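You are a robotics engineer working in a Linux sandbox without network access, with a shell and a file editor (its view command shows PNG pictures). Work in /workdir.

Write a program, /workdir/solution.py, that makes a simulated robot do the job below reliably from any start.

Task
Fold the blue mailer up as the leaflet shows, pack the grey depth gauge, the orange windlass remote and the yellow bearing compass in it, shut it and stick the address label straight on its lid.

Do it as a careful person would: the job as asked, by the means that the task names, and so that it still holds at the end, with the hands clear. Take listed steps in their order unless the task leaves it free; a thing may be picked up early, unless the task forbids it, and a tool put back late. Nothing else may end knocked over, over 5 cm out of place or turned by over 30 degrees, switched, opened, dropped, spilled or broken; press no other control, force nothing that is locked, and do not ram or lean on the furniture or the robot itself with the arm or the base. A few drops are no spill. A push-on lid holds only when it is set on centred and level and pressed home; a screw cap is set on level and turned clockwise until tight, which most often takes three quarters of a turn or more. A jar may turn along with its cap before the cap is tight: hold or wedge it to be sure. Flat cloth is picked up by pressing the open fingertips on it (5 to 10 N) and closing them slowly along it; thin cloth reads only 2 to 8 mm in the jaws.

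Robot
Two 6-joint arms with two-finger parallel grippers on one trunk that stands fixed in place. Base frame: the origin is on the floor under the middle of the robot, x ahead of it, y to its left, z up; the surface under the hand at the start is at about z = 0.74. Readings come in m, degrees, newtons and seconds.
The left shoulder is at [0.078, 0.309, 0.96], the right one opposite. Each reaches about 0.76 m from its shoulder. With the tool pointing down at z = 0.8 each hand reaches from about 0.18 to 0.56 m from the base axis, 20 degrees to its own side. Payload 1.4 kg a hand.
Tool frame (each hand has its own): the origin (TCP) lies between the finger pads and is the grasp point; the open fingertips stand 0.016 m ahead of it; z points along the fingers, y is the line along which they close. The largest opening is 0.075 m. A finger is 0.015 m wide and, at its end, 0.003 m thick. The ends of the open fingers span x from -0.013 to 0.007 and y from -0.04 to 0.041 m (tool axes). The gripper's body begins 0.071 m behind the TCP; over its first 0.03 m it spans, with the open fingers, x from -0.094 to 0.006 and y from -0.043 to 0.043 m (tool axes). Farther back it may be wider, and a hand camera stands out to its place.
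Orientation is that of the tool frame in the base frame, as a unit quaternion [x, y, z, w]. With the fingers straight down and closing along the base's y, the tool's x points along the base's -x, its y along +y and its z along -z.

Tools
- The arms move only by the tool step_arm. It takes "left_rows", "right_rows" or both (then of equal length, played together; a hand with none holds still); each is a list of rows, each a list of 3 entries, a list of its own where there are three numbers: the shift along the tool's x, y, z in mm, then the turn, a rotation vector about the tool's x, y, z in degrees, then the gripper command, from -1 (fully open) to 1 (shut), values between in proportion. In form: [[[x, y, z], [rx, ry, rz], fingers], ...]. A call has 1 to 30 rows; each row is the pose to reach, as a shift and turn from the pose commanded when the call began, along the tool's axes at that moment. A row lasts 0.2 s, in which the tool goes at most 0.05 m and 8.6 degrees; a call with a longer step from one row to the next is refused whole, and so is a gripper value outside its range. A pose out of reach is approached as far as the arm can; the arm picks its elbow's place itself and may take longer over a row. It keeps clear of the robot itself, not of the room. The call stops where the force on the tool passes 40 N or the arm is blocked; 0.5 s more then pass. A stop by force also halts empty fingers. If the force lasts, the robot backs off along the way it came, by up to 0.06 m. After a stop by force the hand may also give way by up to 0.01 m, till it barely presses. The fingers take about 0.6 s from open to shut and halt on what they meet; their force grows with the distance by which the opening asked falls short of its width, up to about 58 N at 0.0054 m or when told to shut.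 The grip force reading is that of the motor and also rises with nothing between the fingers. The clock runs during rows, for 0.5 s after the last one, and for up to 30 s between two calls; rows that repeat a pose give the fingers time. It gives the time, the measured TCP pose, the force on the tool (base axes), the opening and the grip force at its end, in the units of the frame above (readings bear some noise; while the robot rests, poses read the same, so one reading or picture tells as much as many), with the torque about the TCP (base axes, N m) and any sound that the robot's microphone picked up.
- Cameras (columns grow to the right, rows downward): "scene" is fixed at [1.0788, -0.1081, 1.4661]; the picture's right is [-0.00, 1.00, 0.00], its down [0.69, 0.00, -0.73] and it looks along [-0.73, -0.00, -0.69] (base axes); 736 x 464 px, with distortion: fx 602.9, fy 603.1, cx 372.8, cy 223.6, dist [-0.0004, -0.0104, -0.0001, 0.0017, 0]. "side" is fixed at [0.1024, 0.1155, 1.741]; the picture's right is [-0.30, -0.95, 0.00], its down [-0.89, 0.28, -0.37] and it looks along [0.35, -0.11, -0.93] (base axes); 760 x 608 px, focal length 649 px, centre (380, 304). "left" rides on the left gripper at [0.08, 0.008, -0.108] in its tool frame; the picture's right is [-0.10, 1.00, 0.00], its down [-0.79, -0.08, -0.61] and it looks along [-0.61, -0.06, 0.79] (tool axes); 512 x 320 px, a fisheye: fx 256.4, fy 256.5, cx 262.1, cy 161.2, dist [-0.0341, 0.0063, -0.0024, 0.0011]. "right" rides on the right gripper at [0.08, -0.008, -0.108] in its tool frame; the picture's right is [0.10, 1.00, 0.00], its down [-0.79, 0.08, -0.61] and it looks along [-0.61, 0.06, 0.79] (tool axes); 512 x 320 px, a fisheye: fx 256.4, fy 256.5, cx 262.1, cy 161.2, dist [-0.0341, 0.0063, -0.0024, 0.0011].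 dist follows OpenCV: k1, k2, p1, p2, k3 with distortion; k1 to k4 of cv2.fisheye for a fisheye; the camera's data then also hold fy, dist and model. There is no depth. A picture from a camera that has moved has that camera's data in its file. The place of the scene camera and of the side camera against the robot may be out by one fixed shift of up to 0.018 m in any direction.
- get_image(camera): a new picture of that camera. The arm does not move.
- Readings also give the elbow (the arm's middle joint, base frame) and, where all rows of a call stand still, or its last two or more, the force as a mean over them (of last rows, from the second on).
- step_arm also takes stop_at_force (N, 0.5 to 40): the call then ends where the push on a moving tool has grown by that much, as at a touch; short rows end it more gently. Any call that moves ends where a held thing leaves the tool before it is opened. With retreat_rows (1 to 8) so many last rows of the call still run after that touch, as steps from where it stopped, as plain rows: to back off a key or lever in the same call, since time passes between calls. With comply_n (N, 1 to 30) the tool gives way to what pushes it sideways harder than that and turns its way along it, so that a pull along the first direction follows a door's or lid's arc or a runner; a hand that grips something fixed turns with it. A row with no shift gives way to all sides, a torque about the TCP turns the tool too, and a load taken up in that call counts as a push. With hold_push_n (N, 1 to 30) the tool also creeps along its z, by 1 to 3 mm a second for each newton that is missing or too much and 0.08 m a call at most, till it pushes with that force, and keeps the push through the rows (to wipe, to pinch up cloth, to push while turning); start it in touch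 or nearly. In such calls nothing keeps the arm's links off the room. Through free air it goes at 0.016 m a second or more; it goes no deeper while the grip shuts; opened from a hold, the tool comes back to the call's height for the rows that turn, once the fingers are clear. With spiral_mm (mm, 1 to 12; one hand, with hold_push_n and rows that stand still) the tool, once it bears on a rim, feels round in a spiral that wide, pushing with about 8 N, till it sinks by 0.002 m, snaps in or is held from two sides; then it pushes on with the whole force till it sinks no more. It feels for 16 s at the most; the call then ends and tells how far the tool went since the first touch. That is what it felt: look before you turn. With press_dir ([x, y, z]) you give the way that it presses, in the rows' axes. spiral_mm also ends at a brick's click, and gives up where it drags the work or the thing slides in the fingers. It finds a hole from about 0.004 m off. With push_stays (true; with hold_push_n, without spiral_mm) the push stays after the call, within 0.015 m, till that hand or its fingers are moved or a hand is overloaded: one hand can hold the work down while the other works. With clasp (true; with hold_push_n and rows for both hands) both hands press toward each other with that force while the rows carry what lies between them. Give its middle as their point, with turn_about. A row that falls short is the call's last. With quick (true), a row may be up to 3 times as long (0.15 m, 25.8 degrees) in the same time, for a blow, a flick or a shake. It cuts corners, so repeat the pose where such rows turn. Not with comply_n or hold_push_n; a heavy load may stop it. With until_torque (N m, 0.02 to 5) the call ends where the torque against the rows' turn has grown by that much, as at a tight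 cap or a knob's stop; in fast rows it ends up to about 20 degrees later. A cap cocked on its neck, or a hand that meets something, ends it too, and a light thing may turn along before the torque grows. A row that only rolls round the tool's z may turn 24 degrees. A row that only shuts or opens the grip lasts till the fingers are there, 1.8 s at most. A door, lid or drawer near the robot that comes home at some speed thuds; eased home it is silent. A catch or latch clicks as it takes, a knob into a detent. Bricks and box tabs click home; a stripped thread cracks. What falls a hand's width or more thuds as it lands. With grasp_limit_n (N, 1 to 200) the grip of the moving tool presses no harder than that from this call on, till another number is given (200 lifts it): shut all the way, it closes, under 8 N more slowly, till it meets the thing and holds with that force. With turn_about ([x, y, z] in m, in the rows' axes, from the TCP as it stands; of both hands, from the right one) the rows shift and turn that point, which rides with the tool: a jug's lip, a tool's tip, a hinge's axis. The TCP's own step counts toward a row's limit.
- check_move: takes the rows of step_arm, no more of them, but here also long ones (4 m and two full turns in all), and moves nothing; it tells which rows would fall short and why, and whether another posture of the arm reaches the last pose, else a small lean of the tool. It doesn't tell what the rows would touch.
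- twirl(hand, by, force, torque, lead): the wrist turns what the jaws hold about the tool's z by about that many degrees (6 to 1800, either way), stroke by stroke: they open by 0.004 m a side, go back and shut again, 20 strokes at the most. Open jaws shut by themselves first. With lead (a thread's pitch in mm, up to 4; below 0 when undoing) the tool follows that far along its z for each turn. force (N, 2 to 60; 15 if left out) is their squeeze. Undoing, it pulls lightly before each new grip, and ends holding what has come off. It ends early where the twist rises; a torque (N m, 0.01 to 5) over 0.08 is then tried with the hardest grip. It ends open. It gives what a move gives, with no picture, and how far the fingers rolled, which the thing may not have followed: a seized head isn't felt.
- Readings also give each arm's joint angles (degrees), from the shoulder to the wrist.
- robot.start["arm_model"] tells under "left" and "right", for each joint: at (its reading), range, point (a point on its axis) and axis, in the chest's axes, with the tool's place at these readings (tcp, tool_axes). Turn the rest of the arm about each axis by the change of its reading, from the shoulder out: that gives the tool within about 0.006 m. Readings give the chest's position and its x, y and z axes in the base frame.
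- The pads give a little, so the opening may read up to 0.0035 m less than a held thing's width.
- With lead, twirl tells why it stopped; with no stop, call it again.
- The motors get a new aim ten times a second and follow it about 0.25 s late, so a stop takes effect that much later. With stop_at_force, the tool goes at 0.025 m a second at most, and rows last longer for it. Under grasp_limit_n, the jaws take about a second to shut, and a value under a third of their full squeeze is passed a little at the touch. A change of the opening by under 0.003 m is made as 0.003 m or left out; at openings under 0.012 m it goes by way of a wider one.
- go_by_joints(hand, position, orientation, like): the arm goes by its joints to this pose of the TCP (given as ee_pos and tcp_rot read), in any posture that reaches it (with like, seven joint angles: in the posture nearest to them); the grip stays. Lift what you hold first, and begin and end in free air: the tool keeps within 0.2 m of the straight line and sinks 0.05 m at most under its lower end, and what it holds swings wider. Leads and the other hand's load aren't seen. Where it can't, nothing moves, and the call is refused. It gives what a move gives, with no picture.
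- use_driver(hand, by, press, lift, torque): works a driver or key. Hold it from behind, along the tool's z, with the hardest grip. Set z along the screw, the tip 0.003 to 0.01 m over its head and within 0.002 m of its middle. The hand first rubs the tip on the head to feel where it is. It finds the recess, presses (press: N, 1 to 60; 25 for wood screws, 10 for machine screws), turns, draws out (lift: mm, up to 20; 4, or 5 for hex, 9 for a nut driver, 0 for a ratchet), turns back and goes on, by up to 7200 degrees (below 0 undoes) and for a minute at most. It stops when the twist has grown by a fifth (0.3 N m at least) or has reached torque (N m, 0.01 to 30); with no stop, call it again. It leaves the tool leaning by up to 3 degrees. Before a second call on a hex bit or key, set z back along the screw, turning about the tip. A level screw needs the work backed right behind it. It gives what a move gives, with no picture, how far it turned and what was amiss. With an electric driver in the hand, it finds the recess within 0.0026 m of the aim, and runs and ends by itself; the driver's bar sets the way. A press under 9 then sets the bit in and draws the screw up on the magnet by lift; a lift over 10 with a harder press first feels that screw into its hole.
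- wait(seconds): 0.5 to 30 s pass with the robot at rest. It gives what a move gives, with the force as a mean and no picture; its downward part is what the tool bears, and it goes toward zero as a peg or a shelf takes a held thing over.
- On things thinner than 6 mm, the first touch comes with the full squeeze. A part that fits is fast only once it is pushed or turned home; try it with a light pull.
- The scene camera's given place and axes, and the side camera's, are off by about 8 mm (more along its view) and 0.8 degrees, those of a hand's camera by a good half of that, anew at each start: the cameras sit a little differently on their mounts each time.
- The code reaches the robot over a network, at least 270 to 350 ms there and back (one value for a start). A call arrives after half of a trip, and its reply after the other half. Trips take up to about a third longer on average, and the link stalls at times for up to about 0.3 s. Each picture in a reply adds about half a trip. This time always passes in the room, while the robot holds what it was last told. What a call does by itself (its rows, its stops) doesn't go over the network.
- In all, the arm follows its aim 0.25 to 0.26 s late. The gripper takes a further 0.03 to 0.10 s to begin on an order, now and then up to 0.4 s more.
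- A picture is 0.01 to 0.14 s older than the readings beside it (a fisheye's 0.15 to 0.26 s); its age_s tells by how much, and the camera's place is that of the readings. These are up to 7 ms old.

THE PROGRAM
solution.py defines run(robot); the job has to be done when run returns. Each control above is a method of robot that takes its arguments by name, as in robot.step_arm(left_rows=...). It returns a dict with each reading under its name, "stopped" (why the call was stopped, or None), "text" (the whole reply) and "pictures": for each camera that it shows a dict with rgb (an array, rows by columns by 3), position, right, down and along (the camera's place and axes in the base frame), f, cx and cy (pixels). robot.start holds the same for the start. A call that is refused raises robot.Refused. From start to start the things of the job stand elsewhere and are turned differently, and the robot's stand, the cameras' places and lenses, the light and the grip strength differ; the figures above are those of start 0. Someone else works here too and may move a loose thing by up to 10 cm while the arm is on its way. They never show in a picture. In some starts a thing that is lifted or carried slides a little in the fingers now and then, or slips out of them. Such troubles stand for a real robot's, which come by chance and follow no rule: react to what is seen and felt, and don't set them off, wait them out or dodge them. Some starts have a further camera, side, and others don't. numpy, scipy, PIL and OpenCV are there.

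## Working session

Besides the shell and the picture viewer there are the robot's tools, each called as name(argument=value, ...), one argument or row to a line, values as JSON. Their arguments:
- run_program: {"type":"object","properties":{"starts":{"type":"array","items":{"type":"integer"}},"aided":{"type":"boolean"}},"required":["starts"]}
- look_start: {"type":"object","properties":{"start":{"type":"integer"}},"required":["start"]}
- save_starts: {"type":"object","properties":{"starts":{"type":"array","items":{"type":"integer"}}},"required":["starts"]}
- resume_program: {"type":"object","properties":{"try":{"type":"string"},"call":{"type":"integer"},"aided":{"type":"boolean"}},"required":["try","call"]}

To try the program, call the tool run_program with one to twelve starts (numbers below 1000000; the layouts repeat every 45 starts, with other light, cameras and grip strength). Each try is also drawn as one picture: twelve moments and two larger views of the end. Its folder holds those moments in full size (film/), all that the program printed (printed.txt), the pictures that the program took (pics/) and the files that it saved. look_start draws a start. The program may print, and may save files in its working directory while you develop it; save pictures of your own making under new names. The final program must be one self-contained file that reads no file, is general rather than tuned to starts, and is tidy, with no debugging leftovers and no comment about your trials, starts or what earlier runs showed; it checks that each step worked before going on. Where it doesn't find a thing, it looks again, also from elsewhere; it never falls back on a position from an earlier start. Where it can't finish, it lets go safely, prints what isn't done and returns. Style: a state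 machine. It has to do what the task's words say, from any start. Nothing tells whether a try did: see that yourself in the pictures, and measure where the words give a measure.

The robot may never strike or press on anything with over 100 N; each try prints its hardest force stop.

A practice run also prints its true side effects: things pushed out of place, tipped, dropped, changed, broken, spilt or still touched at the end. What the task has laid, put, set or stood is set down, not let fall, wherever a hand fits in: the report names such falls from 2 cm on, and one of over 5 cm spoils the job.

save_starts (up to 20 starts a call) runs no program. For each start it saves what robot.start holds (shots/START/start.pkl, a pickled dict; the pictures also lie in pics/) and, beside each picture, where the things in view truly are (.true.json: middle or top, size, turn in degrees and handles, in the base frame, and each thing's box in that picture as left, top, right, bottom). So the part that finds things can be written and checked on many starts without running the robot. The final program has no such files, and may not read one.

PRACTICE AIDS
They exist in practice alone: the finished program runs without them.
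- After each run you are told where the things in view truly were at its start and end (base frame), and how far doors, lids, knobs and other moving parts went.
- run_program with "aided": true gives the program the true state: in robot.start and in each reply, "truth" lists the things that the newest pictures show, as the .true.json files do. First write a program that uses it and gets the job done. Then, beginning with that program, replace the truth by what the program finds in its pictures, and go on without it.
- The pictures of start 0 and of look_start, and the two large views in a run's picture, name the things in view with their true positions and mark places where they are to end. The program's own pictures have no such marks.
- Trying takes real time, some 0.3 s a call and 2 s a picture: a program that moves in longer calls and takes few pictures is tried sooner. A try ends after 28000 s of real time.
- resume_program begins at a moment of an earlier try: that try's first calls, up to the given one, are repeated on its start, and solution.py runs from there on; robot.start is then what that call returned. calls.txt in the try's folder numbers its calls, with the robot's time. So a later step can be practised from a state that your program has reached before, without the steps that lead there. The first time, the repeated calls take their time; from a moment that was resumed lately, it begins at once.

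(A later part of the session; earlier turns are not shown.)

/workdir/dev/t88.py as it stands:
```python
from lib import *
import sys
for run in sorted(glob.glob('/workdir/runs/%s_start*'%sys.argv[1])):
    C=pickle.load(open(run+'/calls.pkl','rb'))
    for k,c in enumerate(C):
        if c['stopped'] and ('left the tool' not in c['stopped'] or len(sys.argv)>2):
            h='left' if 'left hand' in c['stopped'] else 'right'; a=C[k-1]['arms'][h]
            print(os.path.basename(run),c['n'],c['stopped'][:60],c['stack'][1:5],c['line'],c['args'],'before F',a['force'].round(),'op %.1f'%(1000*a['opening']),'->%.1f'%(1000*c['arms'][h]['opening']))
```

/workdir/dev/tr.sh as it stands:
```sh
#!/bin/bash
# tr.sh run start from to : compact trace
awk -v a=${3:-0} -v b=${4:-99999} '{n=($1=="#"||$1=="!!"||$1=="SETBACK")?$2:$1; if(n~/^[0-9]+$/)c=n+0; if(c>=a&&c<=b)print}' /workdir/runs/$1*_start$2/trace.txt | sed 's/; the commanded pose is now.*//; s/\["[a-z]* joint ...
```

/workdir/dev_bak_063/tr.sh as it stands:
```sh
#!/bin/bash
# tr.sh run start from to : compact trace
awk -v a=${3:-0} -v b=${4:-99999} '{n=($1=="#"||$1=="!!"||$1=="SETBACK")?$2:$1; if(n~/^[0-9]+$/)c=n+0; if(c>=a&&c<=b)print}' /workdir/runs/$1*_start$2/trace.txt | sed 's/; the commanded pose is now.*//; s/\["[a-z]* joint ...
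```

```bash
cd /workdir/dev; sed -n 1,140p p55_flap.py; W=170 ./tr.sh 075 43 95 235 | grep -v "station\|choose"
```

```text
# ---------------------------------------------------------------- ways to fold a flap
# Each of these builds a manoeuvre from a few numbers, or a stack of manoeuvres from arrays of them.

FINGER_RIM = np.array([(x, side * np.interp(-z, (-0.016, 0, 0.03, 0.055), (0.0025, 0.004, 0.012, 0.022)), z)
                       for z in np.arange(TIP, -0.05, -0.003) for x in (0.007, z - 0.021) for side in (1, -1)])
CREASE_MOMENTS, TABLE_FRICTION = (0.6, 1.1), 0.6


def depth_inside(name, points, way=None):
    """How far points of the flat blank lie inside a panel, or how far it is from them to its outline along a way."""
    bounds = BOUNDS[NAMES.index(name)]
    bounds = bounds[size(bounds[:, :2]) > 0]
    depths = bounds[:, 2] - points[..., :2] @ bounds[:, :2].T
    if way is not None:
        depths = depths / np.maximum(way[..., :2] @ bounds[:, :2].T, 0.01)
    return depths.min(-1)


class Flap:
    """A panel's own frame: x runs out from its crease, y along the crease, z out of its inner face."""

    def __init__(self, mailer, name):
        _, point, axis, outline = PANELS[name]
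        self.flat = frame(np.array([cross(Z, axis), -axis, Z]).T, point)
        self.frame, self.name = mailer.panel(name) @ self.flat, name
        self.axes, self.run = self.frame[:3, :3], -axis.sum()
        own = (outline - point[:2]) @ self.flat[:2, :2]
        self.length, self.moment = own[:, 0].max(), CREASE_MOMENTS[abs(axis).argmax()] * np.ptp(own[:, 1])
        self.middle = self.run * own[:, 1].mean()

    def point(self, along, out, up=0.0):
        """along is the blank's u or v, whichever runs along the crease."""
        return carry(self.frame, vector(out, self.run * along, up))

    def folding(self, degrees):
        """The motion of the flap when it is folded further."""
        return hinge(self.frame[:3, 3], -self.axes[:, 1], degrees)

    def inside(self, along, out, way=None):
        return depth_inside(self.name, carry(self.flat, vector(out, self.run * along, 0)),
                            None if way is None else turned(self.flat, way))


def corner(lean):
    """The x of the fingertip's corner that leads when the tool leans about its y."""
    return 0.0005 - 0.0055 * np.tanh(lean / 3)


def sign(x):
    return np.where(x < 0, -1.0, 1.0)


def backed_off(pose, distance):
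    return pose @ shift(0, 0, -distance)


def edge_pinch(mailer, name, along, flip, lean, top):
    """Lifts a flap by top degrees: one fingertip bears down on its crease while the other squeezes its edge."""
    flap, flip, press, rest = Flap(mailer.folded({name: 0}), name), sign(flip), 17, mailer.folds[name]
    span = flap.length * math.cos(math.radians(rest)) + 0.004
    touch = [n for n in NAMES if CARRIED[NAMES.index(n), NAMES.index(name)]]

    def step(angle=0, out=0.0, tilt=0, height=0.0, force=0.0, share=0.0, told=None, card=None, opening=span):
        rotation = flap.axes @ turn(Y, math.degrees(CARD / span) + tilt) @ leaning(-90 * flip, 0, lean)
        foot = flap.point(along, opening - 0.005 + out, height - CARD / 2)
        pose = flap.folding(angle) @ tool_at(rotation, foot, vector(corner(lean), flip * opening / 2, TIP))
        at = carry(pose, vector(corner(lean), flip * opening * (share - 0.5), TIP))
        return Step(pose, opening, -force * Z, at, card, touch, told)

    if rest < 3:
        hover = step(0, 0.005, 3, 0.015, card=mailer)
        land = [step(0, 0.005, 3), step(0, 0.005, 3, 0, 2, 1), step(0, -0.001, 3, 0, 0.5, 1), step(force=3, share=0.5),
                step(force=press, share=0.15, card=mailer)]
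    else:
        wide = min(span + 0.01, OPEN)
        hover = step(height=0.015 + flap.length * math.sin(math.radians(rest)), card=mailer, opening=wide)
        land = [step(0, 0, -2, 0.002, opening=wide), step(0, 0, -2, 0.002, press, card=mailer, opening=wide)]
    return Manoeuvre(
        liking=top / 60 - (lean / 50) ** 2, hover=[hover], land=land,
        squeeze=[step(force=press, share=0.15 * (rest < 3), told=span / 2)] * 3,
        lift=[step(top * k / 12, force=press, told=span / 2, card=mailer if k % 6 == 0 else None) for k in range(1, 13)],
        leave=[step(top, force=press / 2, told=OPEN), step(top, told=OPEN, card=mailer),
               step(top, height=0.035 + 0.6 * flap.length * math.sin(math.radians(rest)), told=OPEN, card=mailer)])


def springs_to(top):
    """Where a crease comes to rest after it was held at top degrees for a while."""
    return 0.59 * top - 4


def bending(mailer, *legs):
    """The mailer's states on the way through these folds, each with the share of its full moment that each crease has."""
    rest, most, now, states = dict(mailer.folds), dict(mailer.folds), mailer.folds, []
    for leg in legs:
        count = 1 + int(max(abs(angle - now[name]) for name, angle in leg.items()) / 24)
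        for share in np.arange(1, count + 1) / count:
            state = mailer.folded(now | {name: now[name] + share * (angle - now[name]) for name, angle in leg.items()})
            for name, angle in state.folds.items():
                most[name] = max(most[name], angle)
                rest[name] = min(max(rest[name], springs_to(most[name])), angle)
                state.efforts[name] = (angle - rest[name]) / 42
            states.append(state)
        now = states[-1].folds
    return states


def crank(mailer, name, creases, fold, ease, press, along, out, slant, flip, gap=0.022):
    """Takes a flap by its faces and leads it through the states of fold and of ease, bearing down meanwhile.

    creases are those that bend, from the flap inward; the last one takes the downward push.
    """
    first, touch, heading = Flap(mailer, name), [name], turn(Z, slant)
    depth = np.clip(first.inside(along, out, heading[..., 0]), 0, 0.06)
    held = tool_at(heading @ turn(Y, 90) @ leaning(90 * sign(flip)), vector(out, first.run * along, 0))

    def step(state, loaded=True, opening=CARD, told=0, back=0.0):
        pose = Flap(state, name).frame @ backed_off(held, back)
        if not loaded:
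            return Step(pose, opening, card=state, touch=touch, told=told)
        outer, root = Flap(state, creases[0]), Flap(state, creases[-1])
        at, foot = (f.point((pose[..., :3, 3] - f.frame[:3, 3]) @ f.axes[:, 1] * f.run, 0) for f in (outer, root))
        own, inner = (state.efforts[f.name] * f.moment for f in (outer, root))
        down = -press * max(state.efforts.values()) * Z
        return Step(pose, opening, (inner - own) / root.length * root.axes[:, 2] + down, at, state, touch, told,
                    cross(foot - at, down) - own * outer.axes[:, 1])

    last = (fold + ease)[-1]
    return Manoeuvre(
        margins=[(first.inside(along, out) - 0.008) / 0.005, (0.045 - depth) / 0.015],
        hover=[Step(first.frame @ backed_off(held, depth + 0.014), gap, card=mailer)],
        enter=[step(mailer, False, gap, gap)], shut=[Step(first.frame @ held, CARD, told=0)] * 2,
        work=[step(state) for state in fold], ease=[step(state) for state in ease],
        leave=[step(last, False, gap, gap, back) for back in (0, 0, depth + 0.016)])


def bearing(flap, rotation, along, depth, clear=0.0):
    """The pose in which the shut fingers bear on a flap's edge or outer face, where they touch, a margin, and the
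    way that their side runs there. They reach past the edge by depth, or as far as the table lets them."""
 96 look ls q0.84 (0.266 -0.168 -13) Linner=-1? | 
 99 look lsl q0.84 (0.266 -0.167 -13) Linner=-1 | 
# 99 crease the flaps t202 cpu24 | 
 102 look ls q0.85 (0.267 -0.167 -13) | 
 112 held Linner=29.7 l op 61.9 lag 3.9 F [-0. 1. 17.]
 115 look ls q0.83 (0.264 -0.168 -14) Linner=11? | 
 118 look lsl q0.84 (0.265 -0.167 -13) Linner=11 | 
# 118 crease the flaps t248 cpu27 | Linner=13
 123 look rs q0.81 (0.265 -0.168 -13) | 
 130 held RbkE=38.5 r op 54.0 lag 1.0 F [-1. -0. 17.]
 133 look rs q0.84 (0.265 -0.166 -13) RbkE=18 | 
# 133 crease the flaps t292 cpu32 | RbkE=18 Linner=13
 138 look ls q0.81 (0.266 -0.165 -13) | 
 146 look rs q0.79 (0.267 -0.167 -13) | 
 165 held RbkE=147.9 l op 36.5 lag 5.1 F [-0. -1. 15.] r op 0.0 lag 2.2 F [ 0. -0. -0.]
 169 look rs q0.85 (0.266 -0.167 -13) RbkE=90 | 
# 169 crease the flaps t362 cpu36 | RbkE=88 Linner=13
 173 look ls q0.83 (0.266 -0.165 -13) | 
 183 held LbkE=30.5 l op 54.3 lag 4.1 F [ 0. 0. 17.]
 186 look ls q0.80 (0.266 -0.166 -13) LbkE=13 | 
# 186 crease the flaps t407 cpu39 | LbkE=13 RbkE=88 Linner=13
 193 look rs q0.82 (0.266 -0.166 -13) | 
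 204 look ls q0.79 (0.266 -0.166 -13) | 
 221 held LbkE=147.7 l op 0.0 lag 1.8 F [0. 2. 2.] r op 66.5 lag 2.3 F [ 0. 0. 15.]
 225 look ls q0.85 (0.266 -0.166 -13) LbkE=88 | 
# 225 crease the flaps t477 cpu44 | LbkE=88 RbkE=88 Linner=13
 231 look rs q0.83 (0.266 -0.166 -13) | 
 234 grasp r 2.3
```

```bash
cd /workdir/dev; W=170 ./tr.sh 075 38 325 375; W=170 ./tr.sh 075 38 640 760; W=170 ./tr.sh 075 43 620 660;  W=170 ./tr.sh 075 42 645 700; OMP_NUM_THREADS=1 python3 t88.py 075
```

```text
 326 look ls q0.80 (0.393 -0.093 3) | 
 335 look rs q0.81 (0.392 -0.091 3) | 
 !! 345 None ['right hand out of reach, approached as far as the arm can: row 2 (row 2: the arm would meet the other arm; short by 0.005 m and 1.0 degrees)', "right joint
 SETBACK 345 the arm fell short of a pose fold_front/push_over/bear/move/play
 354 look ls q0.79 (0.392 -0.090 3) fr=42 LfrE=3 RfrE=-0? | 
 356 look rs q0.82 (0.394 -0.090 3) fr=41 LfrE=1? RfrE=0 | fr 41/44
 SETBACK 356 no free way for the right hand recover/measure/gaze/travel
 362 look ls q0.76 (0.394 -0.092 3) fr=41 LfrE=1? RfrE=2 | fr 41/44
 364 look ls q0.75 (0.394 -0.092 3) fr=41 LfrE=1? RfrE=2? | fr 41/44
 366 look lsl q0.76 (0.393 -0.091 3) fr=42 LfrE=2 RfrE=1 | 
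# 366 fold the front t773 cpu76 | bk=42 RbkE=88 fr=44 Rinner=21 Linner=12
 choose 0.9 l [0.02, 0.018, -88.991, -13.652, -24.745, -92.339, -38.082, -22.376] help 0.9 [0.04, -0.02, 25.33, -8.39, 0.05] 25s
 371 look rs q0.81 (0.393 -0.091 3) | 
 !! 642 None 'heard: click, click']
 647 look lrs q0.69 (0.373 -0.011 -1) | 
# 647 lock the walls t1401 cpu187 | Rtop=81 fr=88 Rinner=98 Linner=99 Ltop=80
# 647 fetch an item t1401 cpu187 | Rtop=81 fr=88 Rinner=98 Linner=99 Ltop=80
 650 sight gauge True 0.89 (0.572 0.245 86) [0.573, 0.239, 0.758] yaw -94 tilt 0
 choose 0.9 l [0.905, 0.396, -5.92, -0.004] 0s
 choose 0.8 l [0.001, -36.266, 0.015, -5.864, -0.336, 12.0, -61.125] 1s
 654 sight gauge True 0.57 (0.573 0.246 87) [0.573, 0.239, 0.758] yaw -94 tilt 0
 657 grasp l 53.2
# 658 lay the item t1424 cpu189 | Rtop=81 fr=88 Rinner=98 Linner=99 Ltop=80
 !! 659 row 8 (left hand): the held thing left the tool
 SETBACK 659 row 8 (left hand): the held thing left the tool
 666 look rs q0.75 (0.373 -0.010 -1) | 
 668 look rs q0.77 (0.373 -0.010 -1) | 
# 668 lay the item t1439 cpu191 | Rtop=81 Rinner=98 Linner=99 Ltop=80
# 668 fetch an item t1439 cpu191 | Rtop=81 Rinner=98 Linner=99 Ltop=80
 673 sight gauge True 0.83 (0.601 0.158 65) [0.598, 0.154, 0.757] yaw -112 tilt 11
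 choose 0.4 l [-0.709, -0.444, 18.0, -5.282] [0.4 2. 2. 0.4 0.5 2. 2. ] 1s
 choose 0.2 l [-0.015, -37.887, -0.502, 15.007, -6.527, -6.012, 63.826] [0.4 2. 2. 0.8 0.3 0.2 2.2] 2s
# 673 fetch an item t1454 cpu193 | Rtop=81 Rinner=98 Linner=99 Ltop=80
 675 sight remote True 0.82 (0.482 0.246 94) [0.483, 0.239, 0.758] yaw -87 tilt 0
 choose 0.8 l [1.0, 0.365, -7.78, 0.529] 0s
 choose 0.9 l [0.02, -23.715, -0.469, 3.192, -0.036, 0.006, 166.653] 1s
 681 sight remote True 0.67 (0.482 0.244 93) [0.483, 0.239, 0.758] yaw -87 tilt 0
 685 grasp l 41.7
# 686 lay the item t1479 cpu195 | Rtop=81 Rinner=98 Linner=99 Ltop=80
 692 look ls q0.77 (0.373 -0.010 -1) | 
 693 grip True 0.51 [-3.5 -1. ] -0.3 expected [ 0.375 -0.012 0.833] 179 [0.374, -0.019, 0.841] yaw -3 tilt 1
# 697 fetch an item t1502 cpu196 | Rtop=81 Rinner=98 Linner=99 Ltop=80
 700 sight remote True 0.82 (0.378 -0.012 177) [0.377, -0.016, 0.752] yaw -3 tilt 0
# 700 fetch an item t1509 cpu197 | Rtop=81 Rinner=98 Linner=99 Ltop=80
 702 sight compass True 0.91 (0.397 0.247 0) [0.398, 0.24, 0.758] yaw -91 tilt 0
 choose 0.9 l [0.151, -0.884, -171.775, -0.003] 0s
 choose 0.9 l [0.0, -41.991, 0.227, 41.207, 0.085, -9.686, -17.95] 1s
 706 sight compass True 0.58 (0.401 0.248 0) [0.398, 0.24, 0.758] yaw -91 tilt 0
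 710 grasp l 54.9
# 711 lay the item t1529 cpu198 | Rtop=81 Rinner=98 Linner=99 Ltop=80
 717 look ls q0.72 (0.371 -0.011 -1) | 
 719 grip True 0.44 [0.6 0.1] -0.0 expected [ 0.374 -0.067 0.838] -19 [0.37, -0.068, 0.847] yaw -150 tilt 10
# 723 fetch an item t1549 cpu199 | Rtop=81 Rinner=98 Linner=99 Ltop=80
 726 sight compass True 0.72 (0.373 -0.066 -19) [0.372, -0.071, 0.752] yaw -151 tilt 0
# 726 fetch an item t1556 cpu200 | Rtop=81 Rinner=98 Linner=99 Ltop=80
 728 sight gauge True 0.64 (0.607 0.162 57) [0.598, 0.154, 0.757] yaw -112 tilt 11
 choose -0.0 l [-1.0, 0.838, -14.532, 8.0] [ 0.5 2. 2. -0. 0. 2. 2.2] 1s
 choose -0.0 l [-0.001, -42.0, 0.704, -12.998, 8.0, 4.839, -140.752] [ 0.5 2. 2. -0. 0. -0. 2.3] 2s
 rake -0.7 [0] [0.117, 0.0, -0.811, 0.461, -12.0, -6.445] [ 1.6 2. 2. 1.6 0.3 2. 2.4 -0.7 1.6 1.6 1.6]
 rake -0.7 [90] [0.039, 0.0, 0.634, 0.628, -4.307, 3.828] [ 1.6 2. 2. -0.7 0.8 1.6 2.7 -0.7 -0.7 -0.7 -0.7]
 rake 0.9 [180] [0.149, 0.0, 0.827, -0.921, 9.691, -2.921] [0.9 2. 2. 1.9 0.9 1.7 2.5 5.8 7.5 7.5 7.5]
 rake -0.7 [270] [0.046, 0.0, 1.0, 0.044, -9.233, -8.0] [ 0.1 2. 2. 0.4 0.1 2. 2.5 -0.7 1.6 1.6 1.6]
 rake -0.4 [180.0, 0.149, 0.03] [-0.49, -8.0, -4.258, -40.647] [ 0. 2. 2. -0.4 1.7 -0.4]
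 rake 0.9 [180.0, 0.149, 0.0] [0.214, 17.363, -17.585, -17.86] [1.6 2. 2. 0.9 1.6 1.2]
 735 sight gauge True 0.57 (0.589 0.162 77) [0.598, 0.154, 0.757] yaw -112 tilt 11
 SETBACK 735 the grey depth gauge is not where it was fetch_item/<genexpr>/rake_item/approach
 742 look ls q0.75 (0.373 -0.013 -1) | 
 744 look ls q0.76 (0.373 -0.013 -1) | 
# 744 fetch an item t1590 cpu205 | Rtop=81 Rinner=98 Linner=99 Ltop=80
 746 sight gauge True 0.59 (0.599 0.160 71) [0.598, 0.154, 0.757] yaw -112 tilt 11
 choose 0.5 l [-0.4, -0.628, 18.0, -2.288] [0.5 2. 2. 0.5 1. 2. 2. ] 0s
 choose 0.6 l [-0.01, -37.842, -0.97, 15.781, -3.943, -10.162, 180.0] [0.7 2. 2. 0.6 0.7 0.6 2.1] 2s
 choose 0.6 l [-0.007, -36.167, -0.933, 16.498, -3.269, -10.064, 170.012] [0.6 2. 2. 0.6 0.8 0.6 2.1] 2s
 752 sight gauge True 0.43 (0.589 0.160 76) [0.598, 0.154, 0.757] yaw -112 tilt 11
 758 grasp l 53.8
# 759 lay the item t1620 cpu209 | Rtop=81 Rinner=98 Linner=99 Ltop=80
 626 look ls q0.74 (0.381 -0.172 -1) | 
 635 look rs q0.76 (0.381 -0.172 -1) | 
 640 grasp r 0.0
 SETBACK 640 the fingers hold nothing hoist_back/grasp/grasp
 648 look ls q0.46 (0.380 -0.171 -1) | bk 42/33
 650 look rs q0.61 (0.384 -0.173 -1) | bk 38/33 lid -3/-0
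# 650 hoist the back t1390 cpu159 | bk=33 LbkE=88 LfrE=87 RbkE=87 RfrE=87 Rinner=14 Linner=13
 choose 0.9 r [0.108, 0.025, 40.978, 0.783] help 1.7 [-0.01, 0.15, -84.31, -35.85, 0.05] 5s
 654 look ls q0.74 (0.382 -0.172 -1) | bk 36/33 lid -4/-0
 660 look rs q0.75 (0.381 -0.172 -1) | lid -3/-0
 645 sight remote True 0.75 (0.373 0.006 1) [0.362, 0.009, 0.752] yaw -178 tilt 0
# 645 fetch an item t1372 cpu172 | Linner=97 Ltop=82 Rtop=80 Rinner=99 lid=-2
 647 sight compass True 0.79 (0.367 0.290 0) [0.355, 0.291, 0.758] yaw -92 tilt 0
 choose 0.9 l [0.256, 1.0, -39.601, -0.002] 0s
 choose 0.6 r [0.0, -45.0, 0.578, 58.278, -0.049, -7.835, -17.292] [0.6 2. 2. 0.9 1.9 0.7 2.4] 2s
 652 sight compass True 0.58 (0.365 0.293 0) [0.355, 0.291, 0.758] yaw -92 tilt 0
 655 grasp r 54.6
# 656 lay the item t1401 cpu175 | Linner=97 Ltop=82 Rtop=80 Rinner=99 lid=-2
 !! 657 row 8 (right hand): the held thing left the tool
 SETBACK 657 row 8 (right hand): the held thing left the tool
 662 look ls q0.78 (0.366 0.011 1) | 
 664 look ls q0.80 (0.366 0.011 1) | 
# 664 lay the item t1409 cpu176 | Linner=97 Ltop=82 Rtop=80 Rinner=99 lid=-2
# 664 fetch an item t1409 cpu176 | Linner=97 Ltop=82 Rtop=80 Rinner=99 lid=-2
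 668 sight compass True 0.91 (0.367 0.171 0) [0.355, 0.291, 0.758] yaw -92 tilt 0
 choose 1.4 l [-1.0, 0.215, -53.703, 0.017] 0s
 choose 0.8 l [0.0, -44.066, -0.193, 123.52, 2.576, 8.524, 160.493] 1s
 671 sight compass True 0.59 (0.371 0.167 0) [0.355, 0.291, 0.758] yaw -92 tilt 0
 675 grasp l 55.2
# 676 lay the item t1436 cpu178 | Linner=97 Ltop=82 Rtop=80 Rinner=99 lid=-2
 682 look ls q0.76 (0.372 0.009 1) | 
 686 grip True 0.51 [3.3 0.6] 0.0 expected [ 0.376 -0.047 0.836] 163 [0.353, -0.039, 0.847] yaw 139 tilt 173
# 690 fetch an item t1459 cpu180 | Linner=97 Ltop=82 Rtop=80 Rinner=99 lid=-2
 693 sight compass True 0.78 (0.374 -0.050 164) [0.365, -0.045, 0.752] yaw 137 tilt 180
# 693 fetch an item t1467 cpu180 | Linner=97 Ltop=82 Rtop=80 Rinner=99 lid=-2
# 693 fold the lid flaps t1467 cpu180 | Linner=97 Ltop=82 Rtop=80 Rinner=99 lid=-2
 choose 0.9 r [0.187, 0.042, 35.579, 1.0] help 0.9 [0.06, 0.02, -35.99, -0.48] 5s
 697 look ls q0.69 (0.369 0.010 1) | 
075_start35 253 stopped in row 9 (right hand): the force on the tool passed  ['move', 'pinch', 'fold_front', 'drive'] [2395] {'grasp_limit_n': 8} before F [-1.  1. 19.] op 68.8 ->64.3
075_start39 459 stopped in row 3 (right hand): the arm was blocked; the comm ['settle', 'slide', 'slide', 'prepare'] [2431] {} before F [ 6.  4. -0.] op 5.3 ->4.4
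```

```bash
cd /workdir/dev; sed -n 1,60p p20_model.py; sed -n 1,229p p30_fit.py | grep -n "class Fit" -A32
```

```text
# ---------------------------------------------------------------- the mailer
# Its own frame lies on the table under the middle of the floor panel: u (x) points to the
# back wall, v (y) to the left. Outlines are in mm, for the flat blank.

TABLE = 0.74
CARD = 0.003


def on_table(spot):
    """The frame at (x, y, yaw) on the table."""
    spot = np.asarray(spot, float)
    return frame(turn(Z, spot[..., 2]), vector(spot[..., 0], spot[..., 1], TABLE))


def spot_of(place):
    return vector(place[0, 3], place[1, 3], yaw_of(place))


def mirrored(half):
    return list(half) + [(u, -v) for u, v in reversed(half)]


def mailer_panels():
    """name: (parent, point on the crease, crease axis, outline)"""
    tuck = [(248.4, 87.5), (286, 87.5), (294.4, 85.8), (301.6, 81), (306.3, 74), (308, 65.5)]
    panels = {
        'floor': (None, (0, 0), Z, mirrored([(-61.5, 103.3), (61.5, 103.3)])),
        'front': ('floor', (-61.5, 0), Y, mirrored([(-128.3, 100), (-61.5, 100)])),
        'back': ('floor', (61.5, 0), -Y, mirrored([(61.5, 100), (128.5, 100)])),
        'lid': ('back', (128.5, 0), -Y, mirrored([(128.5, 92), (248.4, 92)])),
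        'tuck': ('lid', (248.4, 0), -Y, mirrored(tuck)),
    }
    ear = [(65, 100), (65, 155), (67.5, 157.5), (111, 157.5), (124, 133), (126.3, 100)]
    wing = [(130, 92), (133.5, 105), (144, 121), (161, 136.5), (182, 150.5), (221, 150.5), (241, 92)]
    for name, s in SIDE.items():
        for part, parent, crease, outline in (
                ('front ear', 'front', 100, [(-u, v) for u, v in ear]),
                ('back ear', 'back', 100, ear),
                ('outer', 'floor', 103.3, [(-63, 103.3), (-63, 170.3), (63, 170.3), (63, 103.3)]),
                ('top', name + ' outer', 170.3, [(-59, 170.3), (-59, 177.1), (59, 177.1), (59, 170.3)]),
                ('inner', name + ' top', 177.1, [(-58.5, 177.1), (-56.5, 242.5), (56.5, 242.5), (58.5, 177.1)]),
                ('wing', 'lid', 92, wing)):
            panels[name + ' ' + part] = (parent, (0, s * crease), s * X, [(u, s * v) for u, v in outline])
    result = {}
    for name, (parent, point, axis, outline) in panels.items():
        outline = np.array(outline, float) / 1000
        if cv2.contourArea(outline.astype(np.float32), oriented=True) < 0:
            outline = outline[::-1]
        result[name] = (parent, np.array([point[0] / 1000, point[1] / 1000, CARD / 2]), axis, outline)
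    return result


PANELS = mailer_panels()
NAMES = list(PANELS)
CREASE_POINTS, CREASE_AXES = (np.array([panel[k] for panel in PANELS.values()]) for k in (1, 2))


class Mailer:
109:class Fit:
110-    """Moves the mailer, its folds and the cameras, each within its doubt, till the edges match the pictures."""
111-
112-    def __init__(self, mailer, views, place_doubt, fold_doubt, rounds=9):
113-        self.start, self.views, self.place_doubt = mailer, [copy.copy(view) for view in views], place_doubt
114-        self.fold_doubt = np.array([fold_doubt.get(name, 0.0) for name in NAMES[1:]])
115-        self.start_poses = [view.pose for view in views]
116-        self.bounds = np.cumsum([0, place_doubt.shape[1], len(self.fold_doubt)] + [v.slack.shape[1] for v in views])
117-        self.x = np.zeros(self.bounds[-1])
118-        self.mailer = mailer
119-        for k in range(rounds):
120-            self.improve(3 * 0.6 ** k if k < rounds - 2 else 0)
121-
122-    def part(self, k):
123-        return slice(self.bounds[k], self.bounds[k + 1])
124-
125-    def measure(self, k, frames, width):
126-        """Rows of the linear problem for one view."""
127-        view = self.views[k]
128-        index, points, out, backed = visible_edges(view, frames)
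129-        if not len(index):
130-            return np.zeros((0, len(self.x))), *np.zeros((4, 0))
131-        pixels = view.project(points)
132-        slope = np.stack([view.project(points + a * 1e-5) - pixels for a in (X, Y, Z)], 2) * 1e5
133-        along = np.einsum('nij,nj->ni', slope, np.cross(out, points - view.eye))
134-        normals = along[:, ::-1] * (1, -1) / np.linalg.norm(along, axis=1)[:, None]
135-        normals *= np.sign(np.einsum('ni,nij,nj->n', normals, slope, out))[:, None]
136-        pull = np.einsum('ni,nij->nj', normals, slope)
137-        lever = np.c_[pull, np.cross(points, pull)]
138-        creases = twist(carry(frames, CREASE_POINTS), turned(frames, CREASE_AXES))
139-        rows = np.zeros((len(index), len(self.x)))
140-        rows[:, self.part(0)] = lever @ self.place_doubt
141-        rows[:, self.part(1)] = (lever @ creases.T * CARRIED[SAMPLE_PANEL[index]])[:, 1:] * np.radians(self.fold_doubt)
```

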